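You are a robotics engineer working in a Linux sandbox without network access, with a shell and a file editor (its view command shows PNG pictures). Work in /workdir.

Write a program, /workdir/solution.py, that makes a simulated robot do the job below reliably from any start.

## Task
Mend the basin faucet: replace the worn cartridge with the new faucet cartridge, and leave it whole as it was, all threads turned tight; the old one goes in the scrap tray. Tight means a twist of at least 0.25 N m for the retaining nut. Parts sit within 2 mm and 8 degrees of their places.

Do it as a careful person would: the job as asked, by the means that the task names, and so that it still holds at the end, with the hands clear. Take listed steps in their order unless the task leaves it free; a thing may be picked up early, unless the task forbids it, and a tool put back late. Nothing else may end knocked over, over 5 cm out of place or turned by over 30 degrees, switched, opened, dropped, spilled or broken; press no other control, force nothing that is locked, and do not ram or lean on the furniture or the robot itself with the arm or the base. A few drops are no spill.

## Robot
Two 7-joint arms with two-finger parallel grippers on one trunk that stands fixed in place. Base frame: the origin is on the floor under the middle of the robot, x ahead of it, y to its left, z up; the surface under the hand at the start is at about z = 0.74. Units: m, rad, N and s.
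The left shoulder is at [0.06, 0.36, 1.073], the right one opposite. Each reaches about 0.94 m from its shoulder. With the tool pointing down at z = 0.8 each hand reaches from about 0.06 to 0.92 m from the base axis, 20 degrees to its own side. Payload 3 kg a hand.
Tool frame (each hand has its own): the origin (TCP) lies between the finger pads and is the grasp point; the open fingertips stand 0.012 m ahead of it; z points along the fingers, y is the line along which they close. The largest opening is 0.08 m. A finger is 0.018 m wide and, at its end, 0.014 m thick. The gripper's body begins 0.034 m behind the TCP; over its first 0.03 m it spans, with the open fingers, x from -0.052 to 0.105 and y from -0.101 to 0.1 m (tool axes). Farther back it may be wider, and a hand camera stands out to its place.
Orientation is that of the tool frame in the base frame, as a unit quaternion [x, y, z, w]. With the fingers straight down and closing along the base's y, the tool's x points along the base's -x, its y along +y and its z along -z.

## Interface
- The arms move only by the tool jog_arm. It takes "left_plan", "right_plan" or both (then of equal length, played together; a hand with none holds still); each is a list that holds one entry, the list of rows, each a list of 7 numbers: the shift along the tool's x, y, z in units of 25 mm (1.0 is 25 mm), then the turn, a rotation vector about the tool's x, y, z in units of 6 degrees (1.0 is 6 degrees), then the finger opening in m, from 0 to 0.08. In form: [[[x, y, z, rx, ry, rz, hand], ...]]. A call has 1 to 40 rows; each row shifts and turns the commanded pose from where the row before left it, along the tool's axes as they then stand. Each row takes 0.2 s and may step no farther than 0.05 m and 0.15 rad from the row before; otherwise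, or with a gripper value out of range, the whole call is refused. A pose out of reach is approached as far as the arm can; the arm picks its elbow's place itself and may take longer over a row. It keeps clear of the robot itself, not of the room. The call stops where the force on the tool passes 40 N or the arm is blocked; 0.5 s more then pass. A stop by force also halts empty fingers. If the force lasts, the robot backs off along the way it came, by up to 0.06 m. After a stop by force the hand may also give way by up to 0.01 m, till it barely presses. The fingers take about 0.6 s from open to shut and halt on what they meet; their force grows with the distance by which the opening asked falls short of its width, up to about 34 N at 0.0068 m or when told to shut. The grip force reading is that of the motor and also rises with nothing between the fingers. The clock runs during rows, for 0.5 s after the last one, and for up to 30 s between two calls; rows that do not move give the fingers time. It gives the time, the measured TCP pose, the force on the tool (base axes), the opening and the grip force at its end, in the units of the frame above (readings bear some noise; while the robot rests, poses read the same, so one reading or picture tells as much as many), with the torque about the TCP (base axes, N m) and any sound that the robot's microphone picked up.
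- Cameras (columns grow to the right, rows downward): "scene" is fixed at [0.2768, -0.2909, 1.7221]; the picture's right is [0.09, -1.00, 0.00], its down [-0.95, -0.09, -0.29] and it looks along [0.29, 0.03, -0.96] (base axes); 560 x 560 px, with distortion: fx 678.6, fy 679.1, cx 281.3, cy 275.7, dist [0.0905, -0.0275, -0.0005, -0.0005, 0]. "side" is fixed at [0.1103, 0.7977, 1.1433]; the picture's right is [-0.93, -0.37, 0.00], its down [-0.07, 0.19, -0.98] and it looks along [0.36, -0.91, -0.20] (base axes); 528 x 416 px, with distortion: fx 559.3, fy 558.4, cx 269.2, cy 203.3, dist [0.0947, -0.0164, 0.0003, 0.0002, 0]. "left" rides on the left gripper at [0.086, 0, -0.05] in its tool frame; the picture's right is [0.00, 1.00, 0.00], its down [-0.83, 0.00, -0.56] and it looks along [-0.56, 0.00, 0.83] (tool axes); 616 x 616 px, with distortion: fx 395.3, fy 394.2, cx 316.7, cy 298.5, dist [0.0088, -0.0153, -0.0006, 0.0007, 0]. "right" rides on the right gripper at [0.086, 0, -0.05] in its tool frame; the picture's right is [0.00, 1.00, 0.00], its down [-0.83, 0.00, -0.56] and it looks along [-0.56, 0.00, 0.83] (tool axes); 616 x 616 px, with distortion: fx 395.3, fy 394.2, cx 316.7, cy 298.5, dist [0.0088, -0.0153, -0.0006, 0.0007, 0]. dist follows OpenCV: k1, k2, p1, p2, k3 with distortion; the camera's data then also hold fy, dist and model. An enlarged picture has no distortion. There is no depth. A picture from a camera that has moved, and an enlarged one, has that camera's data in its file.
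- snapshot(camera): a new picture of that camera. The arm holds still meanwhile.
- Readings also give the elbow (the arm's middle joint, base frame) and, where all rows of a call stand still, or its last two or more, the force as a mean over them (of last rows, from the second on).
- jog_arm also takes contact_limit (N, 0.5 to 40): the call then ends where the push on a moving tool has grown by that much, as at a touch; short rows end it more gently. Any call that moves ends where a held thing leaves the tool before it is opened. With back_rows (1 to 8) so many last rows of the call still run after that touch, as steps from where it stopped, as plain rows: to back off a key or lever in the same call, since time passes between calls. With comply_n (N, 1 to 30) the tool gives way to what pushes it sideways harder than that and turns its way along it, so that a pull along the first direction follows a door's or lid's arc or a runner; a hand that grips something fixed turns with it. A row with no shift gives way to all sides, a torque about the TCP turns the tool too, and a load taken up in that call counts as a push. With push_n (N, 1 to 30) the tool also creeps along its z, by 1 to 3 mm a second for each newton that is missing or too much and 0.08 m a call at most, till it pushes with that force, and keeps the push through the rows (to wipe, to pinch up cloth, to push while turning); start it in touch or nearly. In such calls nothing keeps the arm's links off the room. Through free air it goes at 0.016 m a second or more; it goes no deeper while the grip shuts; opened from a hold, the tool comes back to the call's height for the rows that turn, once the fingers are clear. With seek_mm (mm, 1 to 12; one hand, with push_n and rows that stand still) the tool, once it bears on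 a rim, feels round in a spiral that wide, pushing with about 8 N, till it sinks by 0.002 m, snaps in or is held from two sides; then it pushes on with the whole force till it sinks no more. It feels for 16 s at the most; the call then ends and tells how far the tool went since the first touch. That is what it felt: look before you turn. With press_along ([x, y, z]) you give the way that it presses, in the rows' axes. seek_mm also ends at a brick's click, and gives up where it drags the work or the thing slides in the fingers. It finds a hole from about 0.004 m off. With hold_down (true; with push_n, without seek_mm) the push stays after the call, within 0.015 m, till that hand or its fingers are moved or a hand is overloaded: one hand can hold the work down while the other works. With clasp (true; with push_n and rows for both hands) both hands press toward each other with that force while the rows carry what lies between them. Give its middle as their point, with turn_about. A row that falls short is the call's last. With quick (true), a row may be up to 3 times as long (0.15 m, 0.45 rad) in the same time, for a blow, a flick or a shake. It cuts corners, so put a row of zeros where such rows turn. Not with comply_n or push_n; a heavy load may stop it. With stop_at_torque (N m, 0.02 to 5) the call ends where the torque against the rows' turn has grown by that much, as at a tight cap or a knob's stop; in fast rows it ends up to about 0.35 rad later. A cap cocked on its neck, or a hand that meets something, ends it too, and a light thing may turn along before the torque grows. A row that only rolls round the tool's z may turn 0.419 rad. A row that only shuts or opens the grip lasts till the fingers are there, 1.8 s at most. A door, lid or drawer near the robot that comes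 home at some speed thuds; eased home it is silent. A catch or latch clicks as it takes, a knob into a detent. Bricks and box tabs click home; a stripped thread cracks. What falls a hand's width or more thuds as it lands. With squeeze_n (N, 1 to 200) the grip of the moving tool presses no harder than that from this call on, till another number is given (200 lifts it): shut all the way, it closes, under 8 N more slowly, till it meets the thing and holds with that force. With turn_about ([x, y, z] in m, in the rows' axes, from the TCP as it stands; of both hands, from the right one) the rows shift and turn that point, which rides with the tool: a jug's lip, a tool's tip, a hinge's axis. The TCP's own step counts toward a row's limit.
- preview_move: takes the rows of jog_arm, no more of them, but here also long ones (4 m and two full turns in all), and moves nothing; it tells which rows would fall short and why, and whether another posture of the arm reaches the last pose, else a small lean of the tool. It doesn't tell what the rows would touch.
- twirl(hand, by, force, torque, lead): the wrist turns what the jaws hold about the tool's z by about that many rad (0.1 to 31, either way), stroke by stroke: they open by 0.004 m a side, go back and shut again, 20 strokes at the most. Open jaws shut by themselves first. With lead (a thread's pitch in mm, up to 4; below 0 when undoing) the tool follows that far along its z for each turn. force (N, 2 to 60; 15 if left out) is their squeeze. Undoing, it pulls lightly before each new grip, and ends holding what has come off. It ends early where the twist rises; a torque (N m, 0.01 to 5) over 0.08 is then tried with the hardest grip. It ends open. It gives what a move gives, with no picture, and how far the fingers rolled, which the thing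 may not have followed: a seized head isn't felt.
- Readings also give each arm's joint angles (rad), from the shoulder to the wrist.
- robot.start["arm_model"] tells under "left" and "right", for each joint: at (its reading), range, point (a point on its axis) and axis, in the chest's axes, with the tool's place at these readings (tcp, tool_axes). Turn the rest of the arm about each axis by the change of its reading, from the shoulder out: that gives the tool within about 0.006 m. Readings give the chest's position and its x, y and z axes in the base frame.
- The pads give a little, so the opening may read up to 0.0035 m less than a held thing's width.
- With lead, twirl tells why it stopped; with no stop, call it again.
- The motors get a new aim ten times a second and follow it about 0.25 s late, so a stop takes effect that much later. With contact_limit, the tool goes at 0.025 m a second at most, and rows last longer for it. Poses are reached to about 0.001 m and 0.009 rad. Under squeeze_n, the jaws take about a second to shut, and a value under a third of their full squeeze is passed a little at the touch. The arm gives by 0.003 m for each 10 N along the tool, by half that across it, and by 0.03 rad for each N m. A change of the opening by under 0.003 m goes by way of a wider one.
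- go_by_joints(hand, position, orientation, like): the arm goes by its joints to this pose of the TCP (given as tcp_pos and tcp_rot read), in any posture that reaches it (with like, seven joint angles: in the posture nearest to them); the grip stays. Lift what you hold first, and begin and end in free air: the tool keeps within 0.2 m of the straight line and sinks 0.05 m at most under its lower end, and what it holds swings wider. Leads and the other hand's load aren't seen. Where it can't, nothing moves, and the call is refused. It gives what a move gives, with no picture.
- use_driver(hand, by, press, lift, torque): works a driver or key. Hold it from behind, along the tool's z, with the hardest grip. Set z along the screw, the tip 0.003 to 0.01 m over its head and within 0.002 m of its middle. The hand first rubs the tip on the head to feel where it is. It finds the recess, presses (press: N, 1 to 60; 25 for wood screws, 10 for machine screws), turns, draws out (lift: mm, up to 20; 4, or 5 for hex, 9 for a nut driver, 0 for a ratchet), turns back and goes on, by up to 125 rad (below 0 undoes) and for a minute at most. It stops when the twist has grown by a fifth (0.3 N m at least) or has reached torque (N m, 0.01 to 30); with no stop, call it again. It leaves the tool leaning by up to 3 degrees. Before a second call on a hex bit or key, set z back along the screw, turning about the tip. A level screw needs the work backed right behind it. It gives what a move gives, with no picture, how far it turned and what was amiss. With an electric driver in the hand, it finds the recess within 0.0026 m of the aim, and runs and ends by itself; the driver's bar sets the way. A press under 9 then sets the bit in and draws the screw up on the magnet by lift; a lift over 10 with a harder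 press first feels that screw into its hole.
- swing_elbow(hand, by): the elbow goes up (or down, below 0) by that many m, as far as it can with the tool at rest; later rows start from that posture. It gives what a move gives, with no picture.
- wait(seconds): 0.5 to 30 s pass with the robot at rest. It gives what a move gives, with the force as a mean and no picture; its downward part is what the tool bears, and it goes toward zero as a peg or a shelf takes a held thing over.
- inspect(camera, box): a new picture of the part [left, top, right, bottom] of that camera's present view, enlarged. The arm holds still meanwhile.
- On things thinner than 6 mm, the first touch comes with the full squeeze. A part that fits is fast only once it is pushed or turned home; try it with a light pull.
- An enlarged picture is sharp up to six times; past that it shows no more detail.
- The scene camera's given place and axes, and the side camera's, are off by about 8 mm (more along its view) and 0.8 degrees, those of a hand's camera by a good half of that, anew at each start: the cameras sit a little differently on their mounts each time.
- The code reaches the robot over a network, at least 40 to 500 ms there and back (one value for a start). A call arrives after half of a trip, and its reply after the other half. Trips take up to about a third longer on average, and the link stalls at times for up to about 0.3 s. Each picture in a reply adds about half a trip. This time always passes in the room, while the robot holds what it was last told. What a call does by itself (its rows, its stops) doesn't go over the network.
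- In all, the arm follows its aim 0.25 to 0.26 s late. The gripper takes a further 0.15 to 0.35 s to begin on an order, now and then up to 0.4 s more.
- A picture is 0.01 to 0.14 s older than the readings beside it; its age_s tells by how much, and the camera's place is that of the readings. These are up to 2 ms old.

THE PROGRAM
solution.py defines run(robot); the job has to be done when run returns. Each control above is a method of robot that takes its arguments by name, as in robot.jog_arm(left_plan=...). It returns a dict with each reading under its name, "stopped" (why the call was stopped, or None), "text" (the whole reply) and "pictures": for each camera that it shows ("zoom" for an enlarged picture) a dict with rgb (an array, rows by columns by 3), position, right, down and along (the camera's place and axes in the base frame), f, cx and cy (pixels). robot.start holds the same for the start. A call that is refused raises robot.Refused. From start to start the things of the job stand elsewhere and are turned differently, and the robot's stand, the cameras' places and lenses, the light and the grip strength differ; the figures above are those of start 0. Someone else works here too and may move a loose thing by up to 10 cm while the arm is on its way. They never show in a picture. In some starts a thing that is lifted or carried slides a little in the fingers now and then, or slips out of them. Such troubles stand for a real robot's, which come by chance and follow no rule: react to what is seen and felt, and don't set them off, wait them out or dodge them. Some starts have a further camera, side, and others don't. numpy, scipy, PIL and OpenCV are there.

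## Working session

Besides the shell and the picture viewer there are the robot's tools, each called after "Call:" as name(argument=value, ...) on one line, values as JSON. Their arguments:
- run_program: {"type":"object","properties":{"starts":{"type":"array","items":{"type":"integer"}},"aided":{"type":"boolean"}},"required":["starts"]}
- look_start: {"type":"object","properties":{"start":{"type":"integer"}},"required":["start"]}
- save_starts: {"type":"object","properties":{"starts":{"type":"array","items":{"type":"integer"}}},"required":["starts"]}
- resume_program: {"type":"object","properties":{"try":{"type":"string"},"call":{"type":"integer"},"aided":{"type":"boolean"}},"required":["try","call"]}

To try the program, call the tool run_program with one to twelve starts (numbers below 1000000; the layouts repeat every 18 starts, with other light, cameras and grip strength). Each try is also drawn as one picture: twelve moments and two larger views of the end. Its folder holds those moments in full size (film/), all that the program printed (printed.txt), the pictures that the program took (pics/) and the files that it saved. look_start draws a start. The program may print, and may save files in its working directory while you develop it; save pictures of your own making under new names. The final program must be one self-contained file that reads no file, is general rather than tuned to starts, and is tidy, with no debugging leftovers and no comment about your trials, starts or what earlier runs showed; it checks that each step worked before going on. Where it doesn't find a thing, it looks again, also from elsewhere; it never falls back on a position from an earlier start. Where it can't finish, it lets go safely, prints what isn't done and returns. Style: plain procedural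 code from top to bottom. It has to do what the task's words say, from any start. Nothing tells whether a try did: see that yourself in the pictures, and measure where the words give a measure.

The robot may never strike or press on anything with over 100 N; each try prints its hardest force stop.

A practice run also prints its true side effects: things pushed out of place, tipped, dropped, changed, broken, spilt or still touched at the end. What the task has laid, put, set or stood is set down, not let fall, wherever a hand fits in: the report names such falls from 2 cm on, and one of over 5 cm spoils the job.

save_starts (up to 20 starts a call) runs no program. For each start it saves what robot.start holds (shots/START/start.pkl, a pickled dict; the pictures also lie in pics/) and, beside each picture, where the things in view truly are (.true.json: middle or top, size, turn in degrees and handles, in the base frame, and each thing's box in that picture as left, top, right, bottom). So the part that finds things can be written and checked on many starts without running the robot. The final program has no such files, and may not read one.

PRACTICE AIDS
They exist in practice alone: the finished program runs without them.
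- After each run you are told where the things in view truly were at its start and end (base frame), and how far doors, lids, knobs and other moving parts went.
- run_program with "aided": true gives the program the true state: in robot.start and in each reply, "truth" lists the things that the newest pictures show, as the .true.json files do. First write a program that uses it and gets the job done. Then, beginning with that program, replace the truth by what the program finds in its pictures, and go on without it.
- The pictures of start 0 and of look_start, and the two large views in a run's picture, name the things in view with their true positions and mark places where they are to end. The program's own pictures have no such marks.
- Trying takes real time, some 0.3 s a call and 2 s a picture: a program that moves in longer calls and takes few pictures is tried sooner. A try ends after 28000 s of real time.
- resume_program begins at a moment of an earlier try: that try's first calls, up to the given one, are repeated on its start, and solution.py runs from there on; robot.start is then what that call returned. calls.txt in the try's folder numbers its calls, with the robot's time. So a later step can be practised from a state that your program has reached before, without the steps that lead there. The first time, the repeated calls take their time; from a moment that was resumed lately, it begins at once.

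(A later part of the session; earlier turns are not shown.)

```bash
cd /workdir && cat dev/p/g_handle.py
```

```text
# ---------------------------------------------------------------- taking a part

def wrist_yaws(job, step=np.radians(10)):
    return job.neutral + np.arange(-WRIST_RANGE, WRIST_RANGE + 1e-6, step)


def wrist_turn(job, yaw):
    return abs(wrap(yaw - job.neutral))


def tilt_of(axes):
    return np.arccos(np.clip(axes[2, 2], -1, 1))


def back_yaw(axes):
    """The way that a hand's camera looks, or the way from a part's front to its back."""
    return yaw_of(np.cross(UP, axes[:, 1] * np.sign(axes[2, 2] + 1e-9)))


def stroke_start(job, sense):
    """The hand's yaw at the start of a stroke on the nut; sense is 1 to do it up and -1 to undo it."""
    room = WRIST_RANGE - STROKE / 2
    return job.neutral + np.clip(wrap(job.yaw - job.neutral), -room, room) + sense * STROKE / 2


def fitting_axes(job, part, axes_in_hand):
    """How the hand must be turned to put the part on the faucet, or None if it can't be."""
    axes = job.faucet.axes @ axes_in_hand.T
    if part is job.nut:
        axes = turned(UP * (stroke_start(job, 1) - back_yaw(axes))) @ axes
    upright = tilt_of(-axes) < (0.06 if part is job.nut else 0.15)
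    return axes if upright and wrist_turn(job, back_yaw(axes)) < WRIST_RANGE + 0.01 else None


def unrest(job, part, axes):
    """How badly a part comes to rest if let go so: below 1 it will stand, at 1 it lies flat, above 2 it will not."""
    tilt = tilt_of(axes)
    if tilt < 0.7 * np.arctan2(part.radius, part.middle):
        return tilt
    height = part.middle * axes[2, 2] - (part.points @ axes[2]).min()
    return 1 + min(8 * abs(tilt - np.pi / 2), 1.2) + 0.5 * abs(np.sin(2 * tilt)) + 30 * max(height - part.radius, 0) \
        + 2 * abs(axes[2, 0]) * (part is job.lever)


def grip_places(job, part):
    """Where the fingers can go on a part as it stands or lies: a point, how much higher, the width, the hand's yaws."""
    axis, both_ways = part.axes[:, 2], np.array([0, np.pi])
    point, length = part.position + part.hold * axis, part.points[:, 2].max()
    spare = part.spare if axis[2] > 0.6 else 0.004
    if np.hypot(*axis[:2]) < (0.6 if part.sides == 4 else 0.17):
        if part is job.nut:
            point = middle_of(part) + UP * (part.hold - part.middle)
        places = [(point, spare, part.width, back_yaw(part.axes) + np.arange(part.sides) * 2 * np.pi / part.sides)]
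    else:
        places = [(point if part is job.lever else middle_of(part), spare, 2 * part.radius, yaw_of(axis) + both_ways)]
    if abs(axis[2]) < 0.17:
        over_bore = 0.02 * UP * (part is job.nut)
        places += [(part.position + axis * length / 2 + over_bore, 0.002, length, yaw_of(axis) + np.pi / 2 + both_ways)] \
            * (part is not job.lever)
    elif part is job.lever:
        places += [(part.position + part.axes @ on_handle, 0.002 if axis[2] > 0 else 0.01, HANDLE_WIDTH,
                    yaw_of(part.axes[:, 0]) + both_ways) for on_handle in ((0.04, 0, 0.023), (0.068, 0, 0.027))]
    return places


def grip_cost(job, part, width, yaw, pitch):
    """Low for a hand that is at ease and can put the part on the faucet, or at least stand it up."""
    axes = downward(yaw, pitch)
    cost = 0.2 * abs(pitch) + 0.01 * wrist_turn(job, yaw) + max(wrist_turn(job, yaw) - WRIST_RANGE, 0)
    cost += 0.4 * sum(np.linalg.norm(turn_between(axes, other)) < 0.35 for other in job.failed_grips)
    if part is job.old:
        return cost + 0.5 * (width > 2 * part.radius)
    fitting = fitting_axes(job, part, axes.T @ part.axes) if width == part.width else None
    cost += 1 if fitting is None else 0.05 * abs(wrap(back_yaw(fitting) - job.yaw)) + tilt_of(-fitting)
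    return cost + min(unrest(job, part, downward(yaw, later) @ axes.T @ part.axes) for later in PITCHES)


def grip_options(job, part, point, spare, width, yaws):
    """Ways to grip a part at one place. A leaning hand may come in sideways and grip short of the middle."""
    level, hand = part_points(part, part.position, part.axes)[:, 2].min(), hand_points(width)
    off_middle = np.linalg.norm((point - middle_of(part))[:2])
    for yaw, pitch in product(yaws, PITCHES):
        axes, back = downward(yaw, pitch), -np.sign(pitch) * heading(yaw)
        least_rise = max(level + 0.0015 - point[2] - (hand @ axes[2]).min(), 0)
        most_rise = spare + 0.007 * abs(pitch)
        if least_rise > most_rise or wrist_turn(job, yaw) > WRIST_LIMIT:
            continue
        cost, approaches = grip_cost(job, part, width, yaw, pitch) + 2 * off_middle, [(0, 0 * UP)]
        if abs(pitch) > 0.25:
            approaches += [(short * width / 2, 0.014 * UP + 0.06 * back) for short in (0, 0.3, 0.55)]
        for (short, way), rise, room in product(approaches, np.linspace(least_rise, most_rise, 3), (FINGER_ROOM, 0.011)):
            yield SimpleNamespace(cost=cost + 10 * rise + 40 * short + 0.3 * way.any() + 30 * (FINGER_ROOM - room),
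                                  point=point + rise * UP + short * back, axes=axes, width=width,
                                  opening=min(width + room, 0.08), way=way)


def grip_room(job, part, option, around):
    """How near the hand comes to something on its way to that grip; none if the part can't come out that way."""
    own = part_points(part, part.position, part.axes)
    if gap(UNDER_SPOUT, (own + option.way - job.faucet.position) @ job.faucet.axes) == 0:
        return 0
    boxes = hand_boxes(option.width + 0.009, option.opening)
    offsets = [share * option.way for share in (0, 0.25, 0.5, 0.75) if option.way.any()] \
        + [option.way + height * UP for height in np.arange(0, 0.1, 0.008)]
    room = 0.004
    for (points, weight), offset in product(((own, 4 if part.sides == 4 else 1.3), (around, 1)), offsets):
        room = room and min(room, weight * gap(boxes, (points - option.point - offset) @ option.axes))
    return room


def brushing(part, others, way):
    """How much a part brushes against other things when it is moved that way."""
    own = part_points(part, part.position, part.axes)
    return sum((others.query(own + share * way)[0] < 0.003).mean() for share in np.linspace(0.25, 1, 7))


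def choose_grip(job, part):
    around, best = surroundings(job, part), (np.inf, None)
    others = KDTree(around)
    options = [option for place in grip_places(job, part) for option in grip_options(job, part, *place)]
    for option in sorted(options, key=lambda option: option.cost):
        if option.cost < best[0] and wrist_has_room(job, option.point + option.way, option.axes):
            room = grip_room(job, part, option, around)
            cost = option.cost + 400 * (0.004 - room)
            if room > 0.0005 and cost < best[0]:
                cost += 30 * brushing(part, others, option.way) if option.way.any() else 0
                if cost < best[0] and reachable(job, option.point, option.axes):
                    best = cost, option
    return best[1]


def tried_before(job, places):
    """A cost for places that the present part was already meant to go to."""
    return sum(0.3 * (np.linalg.norm(places - place, axis=-1) < 0.05) for place in job.tried_places)


def shove_costs(job, part, around, direction):
    """A cost for each length of shove in that direction. It grows with contacts and falls with the room for a grip."""
    others, plan, costs = KDTree(around), KDTree(around[:, :2]), []
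    point, _, width, yaws = grip_places(job, part)[0]
    coming_down = hand_boxes(width, width + FINGER_ROOM) - [[0, 0, 0.1], [0, 0, 0]]
    for way in np.outer(SHOVES, direction):
        end = (middle_of(part) + way)[:2]
        room = max(gap(coming_down, (around - point - way) @ downward(yaw)) for yaw in yaws[::1 + len(yaws) // 8])
        edge = map_value(job, job.edge_distance, part_points(part, part.position + way, part.axes)).min()
        costs.append(3 * np.linalg.norm(way) + 3 * brushing(part, others, way) + tried_before(job, end)
                     + 60 * max(0.035 - edge, 0) - 80 * min(room, 0.012) - 10 * min(plan.query(end)[0], 0.07))
    return np.array(costs)


def shove_holds(job, part, direction):
    """Ways for the shut fingers to go at a part, from behind or onto its top: a cost, a pose to aim at, the approach."""
    own, hand = part_points(part, part.position, part.axes), hand_points(0)
    low, high = own[:, 2].min(), own[:, 2].max()
    rolls = part is job.nut and abs(part.axes[2, 2]) < 0.17
    spots = [(10 * height + 0.5 * abs(aside) + 0.6 * rolls,
              middle_of(part) + aside * part.radius * np.cross(UP, direction), low + height, direction)
             for height, aside in product((0.004, 0.01, 0.024), (0, -0.6, 0.6)) if low + height < high - 0.008]
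    spots.append((0.6, own[own[:, 2] > high - 0.002].mean(0), high, -UP))
    for yaw, pitch in product(job.yaw + np.arange(24) * np.pi / 12, PITCHES[1::3]):
        axes = downward(yaw, pitch)
        tip = np.r_[FINGERTIP * axes[:2, 2], (hand @ axes[2]).min()]
        for cost, point, level, approach in spots * (wrist_turn(job, yaw) < WRIST_RANGE):
            slant = abs(pitch) if approach[2] else max(-axes[:, 2] @ direction, 0)
            yield cost + slant + 0.2 * abs(pitch) + 0.03 * wrist_turn(job, yaw), np.r_[point[:2], level] - tip, axes, approach


def choose_shove(job, part):
    """The hand's pose with the shut fingers just behind a part or over it, their way to it, and the way to shove it."""
    own, around = part_points(part, part.position, part.axes), surroundings(job, part)
    around = around[around[:, 2] > own[:, 2].min() + 0.002]
    boxes, best = hand_boxes(0, 0) + [[-0.003], [0.003]], (np.inf,)
    directions = [(shove_costs(job, part, around, way), way) for way in map(heading, job.yaw + np.arange(16) * np.pi / 8)]
    for way_costs, direction in sorted(directions, key=lambda option: option[0].min()):
        for cost, aim, axes, approach in sorted(shove_holds(job, part, direction), key=lambda hold: hold[0]):
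            def run(points, start, way, boxes=boxes):
                return free_run(boxes, (points - start) @ axes, way @ axes)

            if cost + way_costs.min() >= best[0]:
                break
            start = aim + approach * (run(own, aim - 0.12 * approach, approach, boxes[len(HAND):]) - 0.121)
            if np.linalg.norm(start - aim) > 0.12 or not wrist_has_room(job, start, axes):
                continue
            costs = np.where(SHOVES < run(around, start, direction), cost + way_costs, np.inf)
            if costs.min() < best[0] and all(
                    run(points, start, -axes[:, 2]) > 0.04 and run(points, start - 0.04 * axes[:, 2], UP) > 0.1
                    for points in (own, around)) and reachable(job, start, axes):
                best = costs.min(), start, axes, approach, SHOVES[costs.argmin()] * direction
    if len(best) == 1:
        raise GiveUp("the fingers can't get at the " + part.name)
    return best[1:]


def shove(job, part):
    """Moves a part that the fingers can't get round to where there is more room."""
    start, axes, approach, way = choose_shove(job, part)
    job.tried_places.append((middle_of(part) + way)[:2])
    job.opening, entry = 0, start - 0.04 * axes[:, 2]
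    if not travel(job, entry, axes):
        return
    keep_elbow_in(job, [(start, axes), (start + way, axes)])
    there = not move(job, (entry, axes), (start, axes), step=0.004, contact_limit=5)
    if there and approach[2]:
        lower_to(job, start[2] - 0.008, force=3, step=0.002)
        shift(job, way, step=0.004, push_n=5, press_along=(approach @ axes).tolist())
    elif there:
        shift(job, way, step=0.003, contact_limit=8)
        shift(job, -0.004 * approach, step=0.004)
    move(job, (job.aim - 0.04 * axes[:, 2], axes), step=0.005, contact_limit=12)


def note_held(job, part):
    position, axes = tool_pose(job)
    job.held, job.in_hand = part, (axes.T @ (part.position - position), axes.T @ part.axes)


def grips(job, width):
    return abs(reading(job, "grip_width") - width) < 0.0045


def grip(job, width):
    """Squeezes something that wide with full force, but no farther, so that it can't be shot from the fingers."""
    opening = job.opening
    set_fingers(job, width - SQUEEZE)
    if grips(job, width):
        return True
    set_fingers(job, opening)
    return False


def come_down(job, point, axes):
    """Lowers the open fingers round a part; tells whether they got there."""
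    settle(job, np.r_[point[:2], job.aim[2]], axes)
    if lower_to(job, point[2], force=5, step=0.004):
        there = job.aim[2] < point[2] + 0.002
        shift(job, UP * (0.001 if there else 0.02))
        return there
    return True


def take_loose(job, part):
    chosen = choose_grip(job, part)
    if not chosen or len(job.failed_grips) >= 3:
        job.failed_grips.clear()
        shove(job, part)
        return False
    job.opening = chosen.opening
    middle, axis = middle_of(part), part.axes[:, 2]
    there = travel(job, chosen.point + chosen.way + 0.035 * UP, chosen.axes) and check_place(job, part)
    if part.axes[:, 2] @ axis < 0:
        return False
    job.failed_grips.append(chosen.axes)
    point = chosen.point + middle_of(part) - middle
    if not (there and come_down(job, point + chosen.way, chosen.axes)):
        return False
    way_out = job.aim, job.aim_axes
    if chosen.way.any():
        shift(job, -chosen.way, step=0.004, contact_limit=5)
    gripped = grip(job, chosen.width)
    if gripped:
        job.failed_grips.clear()
        position, axes = tool_pose(job)
        part.position = part.position - axes[:, 1] * ((point - position) @ axes[:, 1])
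        if chosen.width == job.new.width:
            part.axes = turned(UP * wrap(4 * (back_yaw(axes) - back_yaw(part.axes))) / 4) @ part.axes
        check_place(job, part)
        note_held(job, part)
    if chosen.way.any():
        move(job, way_out, step=0.004, contact_limit=12)
    return gripped


def take_from_faucet(job, part):
    axes = downward(stroke_start(job, -1) if part is job.nut else back_yaw(part.axes))
    point = part.position + part.hold * UP
    job.opening = part.width + FINGER_ROOM
    if not travel(job, point + 0.03 * UP, axes):
        return False
    keep_elbow_in(job, [(point, axes), *[(point, downward(stroke_start(job, 1)))] * (part is job.nut)])
    if not come_down(job, point, axes):
        return False
    if part is job.nut:
        undo_nut(job)
    if not grip(job, part.width):
        return False
    part.position = tool_pose(job)[0] - part.hold * UP
    note_held(job, part)
    return True


def lift(job):
    """Raises the held part straight up till it is clear of what it stood on or in; tells whether it came."""
    room = clearance(job, height_map(job, 0), part_points(job.held, *job.in_hand), job.aim, job.aim_axes)
    return not shift(job, UP * max(0.014 - room, 0.005), step=0.005)


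def carry(job, goal, axes):
    """Takes the held part to just above the goal, higher after each bump; tells whether it could be measured there."""
    for margin in (0.018, 0.035, 0.06, 0.1):
        stopped = glide(job, *route(job, goal, axes, margin))
        if stopped:
            shift(job, 0.01 * UP, step=0.003, contact_limit=12)
        measured = measure_held(job)
        if not stopped:
            return measured
    raise GiveUp("the " + job.held.name + " kept bumping into something")


def release_opening(job):
    return min(float(reading(job, "grip_width")) + FINGER_ROOM, 0.08)


def release(job):
    part, job.held = job.held, None
    part.position, part.axes = held_pose(job)
    set_fingers(job, release_opening(job))
    shift(job, -0.045 * job.aim_axes[:, 2], step=0.01)


# ---------------------------------------------------------------- setting a part down

def parking_places(job, part):
    """Free places for a part and the hand around it, best first, as rows of cost, x, y and the hand's yaw."""
    scrap = footprint(job, placed([drum(0.035, 0, 0.075)], job.tray.position, np.eye(3)))
    heights = np.maximum(height_map(job, 0.012, without=[part]), scrap)
    hold = max(part.hold, FINGERTIP)
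    body = part_points(part, -UP * hold, np.eye(3)) * [1, -1, -1]
    points = np.vstack([hand_points(part.width + FINGER_ROOM), body])
    spots = job.faucet.position + lattice(*[np.arange(-0.32, 0.321, 0.008)] * 2, [0])
    offsets, edge = spots - job.faucet.position, map_value(job, job.edge_distance, spots)
    costs = (np.linalg.norm(offsets, axis=1) + 5 * np.maximum(offsets @ job.outward - 0.1, 0)
             + 2 * np.maximum(0.07 - edge, 0) + 5 * np.maximum(offsets @ heading(job.yaw) + 0.03, 0))
    usable = (map_value(job, heights, spots) == 0) & (edge > 0.038) & (costs < 0.6)
    spots, costs = spots[usable], costs[usable]
    places = []
    for yaw in wrist_yaws(job):
        world = spots[:, None] + UP * hold + points @ downward(yaw).T
        free = (world[..., 2] - job.table - map_value(job, heights, world) > -0.001).all(1)
        free &= (map_value(job, job.edge_distance, world[:, -len(body):]) > 0.005).all(1)
        places += [(cost + 0.015 * (yaw - job.neutral) ** 2, *spot[:2], yaw)
                   for cost, spot in zip(costs[free], spots[free])]
    if not places:
        raise GiveUp("no room was found for the " + part.name)
    return np.array(sorted(places))


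def leave_room_for_nut(job, places):
    """The lever's parking places, each weighed with the best place that it leaves for the nut."""
    places, nuts = places[:3000], parking_places(job, job.nut)[:3000]
    across = np.c_[-np.sin(nuts[:, 3]), np.cos(nuts[:, 3])]
    nut_and_fingers = nuts[:, None, 1:3] + [[-0.045], [0], [0.045]] * across[:, None]
    for place in places:
        handle = -heading(place[3])[:2]
        offsets = nut_and_fingers - place[1:3]
        gaps = np.linalg.norm(offsets - np.clip(offsets @ handle, 0, 0.08)[..., None] * handle, axis=2)
        place[0] += nuts[(gaps > [0.048, 0.066, 0.048]).all(1), 0].min(initial=1.0)
    return places[np.argsort(places[:, 0])]


def righting_yaw(job, axes):
    """The hand's yaw for the next quarter turn of a part that lies so, or None if it will stand."""
    if axes[2, 2] > 0.6:
        return None
    if axes[2, 2] > -0.7:
        return yaw_of(-axes[:, 2])
    return min(yaw_of(axes[:, 1]) + np.array([0, np.pi]), key=lambda yaw: wrist_turn(job, yaw))


def choose_set_down(job, places, level):
    """The hand's pose that stands the held part at one of the places or lays it ready to be stood up; or None."""
    part, options = job.held, []
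    hand, body = hand_points(release_opening(job)), part_points(part, *job.in_hand)
    points, brink = np.vstack([hand, body]), np.maximum(0.1 - map_value(job, job.edge_distance, places[:, 1:3]), 0)
    for pitch in PITCHES:
        lowest = (points @ downward(0, pitch)[2]).min()
        fall = (body @ downward(0, pitch)[2]).min() - lowest
        rest = abs(pitch) if part is job.old else unrest(job, part, downward(0, pitch) @ job.in_hand[1])
        for yaw in wrist_yaws(job) if fall < 0.012 else ():
            axes = downward(yaw, pitch)
            part_axes, middle = axes @ job.in_hand[1], axes @ middle_of(part, job.in_hand)
            next_yaw = None if part is job.old else righting_yaw(job, part_axes)
            turns = np.abs(wrap((yaw if part is job.nut else back_yaw(part_axes)) - places[:, 3]))
            costs = places[:, 0] + rest + 10 * fall + 10 * brink * abs(pitch) \
                + 0.1 * (turns if next_yaw is None else wrist_turn(job, next_yaw))
            options += [(cost, np.r_[place[1:3] - middle[:2], level - lowest], axes, place, next_yaw)
                        for cost, place in zip(costs, places)]
    heights = height_map(job, 0.007)
    for _, position, axes, place, next_yaw in sorted(options, key=lambda option: option[0]):
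        if next_yaw is not None:
            next_grip = np.r_[place[1:3], level + 0.025], downward(next_yaw, 0.5)
            if not wrist_has_room(job, *next_grip) or clearance(job, heights, hand, *next_grip) < 0:
                continue
        if clearance(job, heights, points, position, axes) > -0.001 and reachable(job, position, axes):
            return position, axes
    return None


def set_down(job, level):
    """Lowers the held part till it stands or the hand all but does, and lets go of it; tells whether it got so low."""
    hand_down, part_down = [level - (points @ job.aim_axes[2]).min()
                            for points in (hand_points(release_opening(job)), part_points(job.held, *job.in_hand))]
    hand_down += TIP_ROOM
    touched = lower_to(job, max(hand_down, part_down - 0.015), step=0.002)
    if job.aim[2] > part_down + 0.018 or not touched and job.aim[2] > hand_down + 0.002:
        shift(job, 0.02 * UP, step=0.005)
        return False
    if job.held is job.lever and held_pose(job)[1][2, 0] < -0.2:
        lower_to(job, hand_down, force=14, step=0.002)
    release(job)
    return True


def park(job):
    places = parking_places(job, job.held)
    if job.held is job.lever and on_axis(job, job.nut) and shows_dots(job.lever):
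        places = leave_room_for_nut(job, places)
    places = places[np.unique(np.round(places[:, 1:3] / 0.02), axis=0, return_index=True)[1]]
    places[:, 0] += tried_before(job, places[:, 1:3])
    for _ in range(6):
        before, pose = job.in_hand[1], choose_set_down(job, places, job.table)
        if not pose:
            break
        carry(job, *pose)
        if np.linalg.norm(turn_between(before, job.in_hand[1])) < 0.1:
            if set_down(job, job.table):
                job.tried_places.append(pose[0][:2])
                return
            places = places[np.linalg.norm(places[:, 1:3] - pose[0][:2], axis=1) > 0.05]
    raise GiveUp("the " + job.held.name + " could not be set down")


def put_in_tray(job):
    """Sets the held part down in the tray; or on the table, if the tray has gone or the hand doesn't fit in so."""
    places = np.array([[10 * np.linalg.norm(offset), *(job.tray.position + job.tray.axes @ offset)[:2], job.yaw]
                       for offset in lattice([-0.012, 0, 0.012], [-0.012, 0, 0.012], [0])])
    pose = choose_set_down(job, places, job.table + TRAY_FLOOR)
    if pose:
        carry(job, pose[0] + 0.045 * UP, pose[1])
    if not (pose and check_place(job, job.tray) and set_down(job, job.table + TRAY_FLOOR)):
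        park(job)
        find(job, job.tray)
```

```bash
cd /workdir && cat dev/p/a_head.py dev/p/c_move.py dev/p/d_map.py
```

```text
"""Replaces the cartridge of a basin faucet with one hand, guided by that hand's camera."""
from contextlib import suppress
from itertools import product
from types import SimpleNamespace

import cv2
import numpy as np
from scipy.ndimage import gaussian_filter
from scipy.optimize import least_squares
from scipy.spatial import ConvexHull, KDTree
from scipy.spatial.transform import Rotation

UP = np.array([0.0, 0.0, 1.0])
FINGERTIP = 0.012
WRIST_RANGE, WRIST_LIMIT = 1.9, 2.7
ELBOW_ROOM = 0.035
DOT_GAP, DOT_RADIUS = 0.006, 0.00238
RED_LESS_BLUE = np.array([0.688, -0.231, -0.688])
DOT_NOISE = np.array([0.2, 0.2, 0.05, 0.05, 0.014, 0.014, 0.04]) / 1000
HUB_HEIGHT, HANDLE_WIDTH, LEAN_ON_HANDLE = 0.0247, 0.021, 0.37
LEVER_SEAT, NUT_SEAT, CARTRIDGE_SEAT = 0.124, 0.087, 0.070
PLATE = np.array([(-0.048, -0.074, 0), (0.041, 0.074, 0.02)])
TRAY_FLOOR, TRAY_HEIGHT = 0.004, 0.035
UNDER_SPOUT = np.array([[(0.03, -0.013, 0), (0.127, 0.013, 0.05)]])
CAMERA_PLACE = np.array([0.086, 0.0, -0.05])
HAND = [[(-0.024, -0.101, -0.06), (0.024, 0.101, -0.034)], [(-0.032, -0.104, -0.12), (0.032, 0.104, -0.06)],
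        [(-0.053, -0.016, -0.085), (-0.03, 0.016, -0.045)], [(0.03, -0.016, -0.1), (0.112, 0.016, -0.06)],
        [(0.075, -0.016, -0.06), (0.1, 0.016, -0.05)], [(-0.06, -0.06, -0.22), (0.06, 0.06, -0.12)]]
LIKENESS, BORE_EDGE = 0.6, 0.15
THREAD_PITCH, THREAD_LENGTH = 0.0015, 0.0045
STROKE, TIGHT = np.radians(100), 0.5
FINGER_ROOM, TIP_ROOM, SQUEEZE = 0.022, 0.003, 0.008
PITCHES = np.arange(-10, 7) / 10
SHOVES = np.array([0.02, 0.035, 0.055, 0.08, 0.11])
NUDGES = np.array([(0, 0), (0, 0), (1, 0), (-1, 0), (0, 0.8), (0, -0.8), (0, 0), (1.8, 0), (-1.8, 0)]) / 1000
CELL, MAP_SIZE = 0.004, 280


class GiveUp(Exception):
    """The job cannot go on."""


class Slipped(Exception):
    """The part has left the fingers."""


# ---------------------------------------------------------------- shapes
# A thing is a list of convex solids. Its origin is the middle of its foot, x points to its front, z up.

def turned_solid(*profile):
    """A round solid through the (radius, height) pairs."""
    angles = np.linspace(0, 2 * np.pi, 32, endpoint=False)
    return np.array([[r * np.cos(a), r * np.sin(a), z] for r, z in profile for a in angles])


def drum(radius, bottom, top, bevel=0.0):
    return turned_solid((radius - bevel, bottom), (radius, bottom + bevel), (radius, top - bevel), (radius - bevel, top))


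def block(xs, ys, zs, rise=0.0):
    return np.array([[x, y, z + rise * (x == xs[1])] for x in xs for y in ys for z in zs])


def lattice(xs, ys, zs):
    return np.stack(np.meshgrid(xs, ys, zs), -1).reshape(-1, 3)


def filling(low, high, spacing):
    """Points all through the box with these corners."""
    return lattice(*map(np.linspace, low, high, 2 + np.int32((high - low) / spacing)))


def skin(solid):
    """Points all over a solid."""
    points, faces = filling(solid.min(0), solid.max(0), 0.005), ConvexHull(solid).equations
    depth = (points @ faces[:, :3].T + faces[:, 3]).max(1)
    return np.vstack([solid, points[(depth < 1e-6) & (depth > -0.003)]])


def thing(name, solids, stances=(), least_shown=0.4, **more):
    """Stances are the ways it can rest on the table, each as a pitch and a roll."""
    more.setdefault("coloured_lying", more.get("coloured"))
    return SimpleNamespace(name=name, solids=solids, points=np.vstack([skin(solid) for solid in solids]),
                           stances=[Rotation.from_euler("YX", stance).as_matrix() for stance in stances],
                           least_shown=least_shown, position=None, axes=np.eye(3), **more)


def make_things(job):
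    job.faucet = thing("faucet", [
        block(*PLATE.T), block((-0.012, 0.012), (-0.093, 0.093), (0, 0.006)),
        drum(0.03, 0, 0.025), drum(0.026, 0, 0.084), drum(0.0215, 0.084, 0.093),
        block((0.02, 0.125), (-0.012, 0.012), (0.047, 0.076), 0.0135)])
    job.tray = thing("scrap tray", [
        block((-0.075, 0.075), (-0.06, 0.06), (0, TRAY_FLOOR)),
        *[block((-0.075, 0.075), (0.056 * side, 0.06 * side), (0, TRAY_HEIGHT)) for side in (-1, 1)],
        *[block((0.071 * side, 0.075 * side), (-0.06, 0.06), (0, TRAY_HEIGHT)) for side in (-1, 1)]],
        [(0, 0)], colour="red", coloured=[block((-0.075, 0.075), (-0.06, 0.06), (0, TRAY_HEIGHT))], pale=[],
        hold=0, middle=0.02, radius=0.07)
    hub = turned_solid((0.021, 0), (0.021, 0.016), (0.012, HUB_HEIGHT))
    handle = block((0.012, 0.082), (-HANDLE_WIDTH / 2, HANDLE_WIDTH / 2), (0.016, 0.022), 0.0095)
    not_mirroring = turned_solid((0.021, 0), (0.021, 0.016), (0.002, HUB_HEIGHT)) * [0.74, 1, 1]
    job.lever = thing(
        "lever", [hub, handle], [(-0.07, np.pi), (0.13, np.pi / 2), (0.13, -np.pi / 2)],
        colour="other", coloured=[hub, handle], coloured_lying=[not_mirroring, handle], pale=[], least_shown=0.75,
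        dots=[turned_solid((DOT_RADIUS, HUB_HEIGHT)) + [0, side * DOT_GAP / 2, 0] for side in (-1, 1)],
        seat=LEVER_SEAT, slack=0.004, hold=0.005, spare=0.01, sides=12, width=0.042, radius=0.021, middle=0.008)
    ring, standing_or_lying = [drum(0.027, 0, 0.024, 0.0005)], [(0, 0), (-np.pi / 2, 0)]
    job.nut = thing("nut", ring, standing_or_lying, colour="brass", coloured=ring, pale=[], seat=NUT_SEAT,
                    slack=0.0066, hold=0.018, spare=0.004, sides=36, width=0.054, radius=0.027, middle=0.012)
    body = [drum(0.0175, 0, 0.038, 0.0008), drum(0.012, 0.036, 0.05, 0.0008),
            block((0.015, 0.0205), (-0.003, 0.003), (0.016, 0.036))]
    stem = [block((-0.0045, 0.0045), (-0.0045, 0.0045), (0.05, 0.066))]
    job.old, job.new = [
        thing(name, body + stem, standing_or_lying, colour=colour, coloured=coloured, pale=pale, seat=CARTRIDGE_SEAT,
              slack=0.003, hold=0.0645, spare=0.002, sides=4, width=0.009, radius=0.0175, middle=0.024)
        for name, colour, coloured, pale in (("worn cartridge", "brown", body + stem, []),
                                            ("new cartridge", "blue", body, stem))]
    job.parts = [job.lever, job.nut, job.old, job.new]


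def placed(solids, position, axes):
    return [position + solid @ axes.T for solid in solids]


def heading(yaw):
    return np.array([np.cos(yaw), np.sin(yaw), 0.0])


def yaw_of(direction):
    return np.arctan2(direction[1], direction[0])


def wrap(angle):
    return (angle + np.pi) % (2 * np.pi) - np.pi


def turned(rotation_vector):
    return Rotation.from_rotvec(rotation_vector).as_matrix()


def turn_between(axes, other_axes):
    return Rotation.from_matrix(axes.T @ other_axes).as_rotvec()


def downward(yaw, pitch=0.0):
    """Tool axes: fingers down, the camera looking toward yaw. Pitch above 0 leans the fingers that way."""
    return Rotation.from_euler("ZY", [yaw, np.pi - pitch]).as_matrix()


# ---------------------------------------------------------------- moving

def reading(job, name):
    return np.array(job.last[job.hand + "_" + name])


def tool_pose(job):
    return reading(job, "tcp_pos"), Rotation.from_quat(reading(job, "tcp_rot")).as_matrix()


def use_hand(job, hand):
    job.hand = hand
    job.aim, job.aim_axes = tool_pose(job)
    job.opening = float(np.clip(reading(job, "grip_width"), 0, 0.08))


def rows_between(start, start_axes, end, end_axes, opening, step, turn_step):
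    """Rows along a straight line, eased in and out."""
    turn = turn_between(start_axes, end_axes)
    count = max(1, int(np.ceil(max(np.linalg.norm(end - start) / step, np.linalg.norm(turn) / turn_step))))
    shares = np.ones(count)
    if np.linalg.norm(end - start) > 0.012 and step > 0.006:
        shares = np.r_[0.4, np.ones(max(count - 1, 1)), 0.5, 0.15]
    rows, axes = [], start_axes
    for share in shares / shares.sum():
        rows.append([*(axes.T @ (end - start) * share / 0.025), *(turn * share / np.radians(6)), opening])
        axes = axes @ turned(turn * share)
    return rows


def roll_rows(angle, step, opening):
    count = max(1, int(np.ceil(abs(angle) / step)))
    return [[0, 0, 0, 0, 0, angle / count / np.radians(6), opening]] * count


def jog(job, rows, **options):
    """Plays rows and keeps track of the commanded pose; tells why they were stopped, or None."""
    for batch in np.array_split(np.array(rows, float), (len(rows) + 39) // 40):
        job.last = job.robot.jog_arm(**{job.hand + "_plan": [batch.tolist()]}, **options)
        for row in batch:
            job.aim = job.aim + job.aim_axes @ row[:3] * 0.025
            job.aim_axes = job.aim_axes @ turned(row[3:6] * np.radians(6))
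        position, axes = tool_pose(job)
        turn = turn_between(job.aim_axes, axes)
        astray = np.linalg.norm(position - job.aim) > 0.003 or np.linalg.norm(turn) > 0.025
        trust = 1 if job.last["stopped"] or astray else 0.3
        job.aim, job.aim_axes = job.aim + trust * (position - job.aim), job.aim_axes @ turned(trust * turn)
        if job.held and (reading(job, "grip_width") < job.opening + 0.0015 or "left the tool" in (job.last["stopped"] or "")):
            raise Slipped
        if job.last["stopped"]:
            return job.last["stopped"]
    return None


def move(job, *poses, step=0.035, turn_step=0.14, **options):
    """Straight lines through the poses, each (position, axes)."""
    rows, start, start_axes = [], job.aim, job.aim_axes
    for end, end_axes in poses:
        rows += rows_between(start, start_axes, end, end_axes, job.opening, step, turn_step)
        start, start_axes = end, end_axes
    return jog(job, rows, **options)


def shift(job, by, **options):
    return move(job, (job.aim + by, job.aim_axes), **options)


def settle(job, position, axes):
    """Goes to a pose near by, and again while the hand is found off it."""
    for _ in range(3):
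        move(job, (position, axes), step=0.005)
        now, now_axes = tool_pose(job)
        if np.linalg.norm((position - now)[:2]) < 0.0012 and np.linalg.norm(turn_between(now_axes, axes)) < 0.015:
            break


def set_fingers(job, opening):
    job.opening = opening
    jog(job, [[0, 0, 0, 0, 0, 0, opening]])
    return float(reading(job, "grip_width"))


def lower_to(job, z, force=4.0, step=0.003):
    """Goes straight down until something is touched or z is reached; tells whether it touched."""
    return bool(shift(job, UP * (z - job.aim[2]), step=step, contact_limit=force))


def shoulder(job, hand):
    start = job.robot.start
    return start["chest position"] + np.array(start["arm_model"][hand]["point"][1]) @ start["chest axes"]


def arm_at(job, angles):
    """How far the elbow stands out beyond the shoulder at these joint angles, and the tool's Jacobian."""
    model = job.robot.start["arm_model"][job.hand]
    rotation, offset, points, axes = np.eye(3), np.zeros(3), [], []
    for point, axis, change in zip(model["point"], model["axis"], angles - model["at"]):
        points.append(rotation @ point + offset)
        axes.append(rotation @ axis)
        turn = turned(axes[-1] * change)
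        rotation, offset = turn @ rotation, turn @ (offset - points[-1]) + points[-1]
    levers = np.cross(axes, rotation @ model["tcp"] + offset - points)
    chest = np.array(job.robot.start["chest axes"])
    return (points[3][1] - points[0][1]) * np.sign(points[0][1]), np.hstack([levers @ chest, axes @ chest]).T


def elbow_swing(job, angles, poses):
    """How far the arm may stand out on its way through the poses: farther where it is twisted or at a joint's end."""
    low, high = np.transpose(job.robot.start["arm_model"][job.hand]["range"])
    start, start_axes, way = job.aim, job.aim_axes, [angles]
    for end, end_axes in poses:
        change = np.r_[end - start, start_axes @ turn_between(start_axes, end_axes)]
        count = 1 + int(np.linalg.norm(change[:3]) / 0.025 + np.linalg.norm(change[3:]) / 0.15)
        for _ in range(count):
            way.append(way[-1] + np.linalg.pinv(arm_at(job, way[-1])[1], 0.01) @ change / count)
        start, start_axes = end, end_axes
    overrun = max((way - high).max(), (low - way).max())
    return max(arm_at(job, angles)[0] + 0.06 * max(abs(angles[0]) - 0.8, 0) for angles in way) \
        + (0.15 + 0.1 * overrun) * (overrun > 0)


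def keep_elbow_in(job, poses):
    """In free air: shifts the elbow so that on the coming way it keeps off what stands beside the robot."""
    now = reading(job, "joint angles")
    best = elbow_swing(job, now, poses), now
    if best[0] <= ELBOW_ROOM:
        return
    for side in (-1, 1):
        angles = now
        for _ in range(9):
            idle = np.linalg.svd(arm_at(job, angles)[1])[2][-1]
            angles = angles + 0.12 * side * np.sign(idle[0]) * idle
            swing = max(elbow_swing(job, angles, poses), ELBOW_ROOM - 0.012)
            if swing < best[0] - 0.002:
                best = swing, angles
    if best[1] is not now:
        with suppress(job.robot.Refused):
            job.last = job.robot.go_by_joints(hand=job.hand, position=job.aim.tolist(), like=best[1].tolist(),
                                              orientation=Rotation.from_matrix(job.aim_axes).as_quat().tolist())
        job.aim, job.aim_axes = tool_pose(job)


def glide(job, *poses):
    """A move through free air. With a part in hand it is slow and ends at a touch. Tells why it stopped, or None."""
    keep_elbow_in(job, [*poses, (poses[-1][0] - 0.04 * UP, poses[-1][1])])
    return move(job, *poses, step=0.015, contact_limit=8) if job.held else move(job, *poses)


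def fly(job, *poses):
    stopped = glide(job, *poses)
    if stopped:
        raise GiveUp("the arm was stopped on its way: " + stopped)


# ---------------------------------------------------------------- room on the table

def cells(job, points):
    return (np.asarray(points)[..., :2] - job.corner) / CELL


def map_table(job, views):
    """Heights of what stands about: space is empty where some picture shows the table or the tray through it.

    Of the rest, narrow things are taken to be low and broad ones, such as a leaflet, to lean back.
    Things whose shape and place are known are left out.
    """
    levels = np.arange(0, 0.28, 0.01)
    grid = job.corner + CELL * np.stack(np.meshgrid(np.arange(MAP_SIZE), np.arange(MAP_SIZE)), -1)
    empty = np.zeros((len(levels), MAP_SIZE, MAP_SIZE), bool)
    bare = np.zeros((MAP_SIZE, MAP_SIZE), np.uint8)
    for view in views:
        table = shade(job, view, "table") > 0.5
        masks = np.uint8(np.dstack([table, table | (shade(job, view, "red") > 0.5)]))
        masks = cv2.morphologyEx(masks, cv2.MORPH_CLOSE, np.ones((5, 5)))
        masks = cv2.morphologyEx(masks, cv2.MORPH_OPEN, np.ones((11, 11)))
        for index, level in enumerate(levels):
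            points = np.dstack([grid, np.full(bare.shape, job.table + level)])
            seen = cv2.remap(masks, np.float32(project(view, points)), None, cv2.INTER_NEAREST)
            empty[index] |= seen[..., 0 if level < TRAY_HEIGHT - 0.005 else 1] > 0
            if index == 0:
                bare |= seen[..., 0]
    _, labels, stats, _ = cv2.connectedComponentsWithStats(cv2.morphologyEx(bare, cv2.MORPH_OPEN, np.ones((5, 5))))
    bare = np.uint8(labels == 1 + stats[1:, cv2.CC_STAT_AREA].argmax())
    top = cv2.fillConvexPoly(np.zeros_like(bare), cv2.convexHull(cv2.findNonZero(bare)), 1)
    job.edge_distance = cv2.distanceTransform(top, cv2.DIST_L2, 5) * CELL
    heights = np.float32(np.where(empty.any(0), levels[empty.argmax(0)], levels[-1]))
    depth = cv2.distanceTransform(np.uint8(heights > 0), cv2.DIST_L2, 5) * CELL
    broad = cv2.dilate(np.uint8(depth > 0.06), np.ones((31, 31))) > 0
    heights = np.minimum(heights, np.where(broad, 0.015 + 1.5 * depth, 0.088))
    heights[job.edge_distance < 0.02] = 0
    beside_robot = (grid - job.top[:2]) @ job.outward[:2] > 0.19
    heights[(job.edge_distance == 0) & beside_robot] = 0.15
    for item in (job.faucet, job.tray, job.new):
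        if item.position is not None:
            heights[cv2.dilate(footprint(job, placed(item.solids, item.position, item.axes)), np.ones((9, 9))) > 0] = 0
    job.heights = cv2.morphologyEx(heights, cv2.MORPH_OPEN, np.ones((3, 3)))


def footprint(job, solids):
    heights = np.zeros((MAP_SIZE, MAP_SIZE), np.float32)
    for solid in solids:
        outline = cv2.convexHull(np.int32(np.round(cells(job, solid))))
        top = float(solid[:, 2].max() - job.table)
        heights = np.maximum(heights, cv2.fillConvexPoly(np.zeros_like(heights), outline, top))
    return heights


def height_map(job, spread, without=()):
    """Heights of all things but those named and the held one, each widened by spread."""
    solids = []
    for item in (job.faucet, job.tray, *job.parts):
        if item.position is not None and all(item is not other for other in (job.held, *without)):
            solids += placed(item.solids, item.position, item.axes)
    size = 2 * round(spread / CELL) + 1
    return cv2.dilate(np.maximum(job.heights, footprint(job, solids)),
                      cv2.getStructuringElement(cv2.MORPH_ELLIPSE, (size, size)))


def hand_boxes(narrow, wide):
    """The hand as boxes in tool axes, each given by two corners; its fingers cover these openings."""
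    layers = (0.009, 0.014, -0.008, FINGERTIP), (0.0105, 0.02, -0.019, -0.008), (0.0105, 0.026, -0.034, -0.019)
    return np.sort(HAND + [[(-half, side * narrow / 2, back), (half, side * (wide / 2 + thickness), front)]
                           for side in (-1, 1) for half, thickness, back, front in layers], axis=1)


def hand_points(opening):
    return np.vstack([filling(*box, [0.012, 0.012, 1]) for box in hand_boxes(opening, opening)])


def gap(boxes, points):
    """The least distance between boxes and points."""
    return np.sqrt((np.maximum(np.maximum(boxes[:, :1] - points, points - boxes[:, 1:]), 0) ** 2).sum(2).min())


def free_run(boxes, points, direction):
    """How far the boxes can go in that direction before they meet one of the points."""
    limits = (points - boxes[:, :, None]) / (direction + 1e-9)
    enter, leave = limits.min(1).max(2), limits.max(1).min(2)
    return max(enter[(enter < leave) & (leave > 0)].min(initial=1), 0)


def part_points(part, position, axes):
    return position + part.points @ axes.T


def surroundings(job, part):
    """Points on all that stands round a part."""
    rows, columns = 2 * np.array(np.nonzero(job.heights[::2, ::2]))
    tops = np.c_[job.corner + CELL * np.c_[columns, rows], job.heights[rows, columns]]
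    points = np.vstack([tops * [1, 1, share] + UP * job.table for share in (0.3, 0.65, 1)]
                       + [part_points(item, item.position, item.axes)
                          for item in (job.faucet, job.tray, *job.parts) if item is not part])
    return points[np.linalg.norm((points - part.position)[:, :2], axis=1) < 0.22]


def map_value(job, grid, points):
    index = np.clip(np.int32(np.round(cells(job, points))), 0, MAP_SIZE - 1)
    return grid[index[..., 1], index[..., 0]]


def clearance(job, heights, points, position, axes):
    """How far these points of the tool are above whatever is under them."""
    points = position + points @ axes.T
    return (points[:, 2] - job.table - map_value(job, heights, points)).min()


def wrist_has_room(job, position, axes):
    """Whether the wrist is well ahead of the shoulder there, and off what stands beside the robot before the table."""
    wrist = position - 0.2 * axes[:, 2]
    leeway = 0.1 + 0.55 * min(map_value(job, job.edge_distance, wrist), 0.15)
    return np.linalg.norm((wrist - shoulder(job, job.hand))[:2]) > 0.26 \
        and (wrist - job.top) @ job.outward < max((position - job.top) @ job.outward + 0.03, leeway)


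def reachable(job, position, axes):
    row = np.r_[(position - job.aim) @ job.aim_axes / 0.025, turn_between(job.aim_axes, axes) / np.radians(6), job.opening]
    return wrist_has_room(job, position, axes) \
        and "every row is in reach" in job.robot.preview_move(**{job.hand + "_plan": [[row.tolist()]]})["text"]


def route(job, goal, axes, margin):
    """The poses on the way to the goal, or to the lowest safe place above it. A held part stays as low as it can."""
    heights = height_map(job, 0.012)
    points = hand_points(max(job.opening, reading(job, "grip_width")))
    if job.held:
        points = np.vstack([points, part_points(job.held, *job.in_hand)])
    neutral = downward(job.neutral)
    first, last = turn_between(neutral, job.aim_axes), turn_between(neutral, axes)
    count = 2 + int(max(np.linalg.norm((goal - job.aim)[:2]) / 0.008, np.linalg.norm(last - first) / 0.07))
    path = [(job.aim + share * (goal - job.aim), neutral @ turned(first + share * (last - first)))
            for share in np.linspace(0, 1, count)]
    floors = np.array([pose[0][2] - clearance(job, heights, points, *pose) + margin for pose in path])
    floors[0], floors[-1] = max(floors[0], job.aim[2]), max(floors[-1], goal[2])
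    levels = np.minimum(np.maximum.accumulate(floors), np.maximum.accumulate(floors[::-1])[::-1])
    levels = np.maximum(levels[1:], levels[:-1]) if job.held else np.full(count - 1, floors.max())
    poses, begin = [], 0
    for end in range(1, count):
        if end in (count // 2, count - 1) and np.linalg.norm(last - first) > 2 or end == count - 1 \
                or np.ptp(levels[begin:end + 1]) > 0.015:
            level = levels[begin:end].max()
            poses += [(np.r_[path[i][0][:2], level], path[i][1]) for i in (begin, end)]
            begin = end
    return poses + [(np.r_[goal[:2], floors[-1]], axes)]


def travel(job, goal, axes):
    """Takes the empty hand to the goal or just above it; tells whether it got there. After a bump it turns back."""
    for margin in (0.012, 0.05):
        before = job.aim_axes
        if not glide(job, *route(job, goal, axes, margin)):
            return True
        shift(job, 0.015 * UP, step=0.003, contact_limit=12)
        move(job, (job.aim + 0.015 * UP, before), turn_step=0.07, contact_limit=8)
    return False
```

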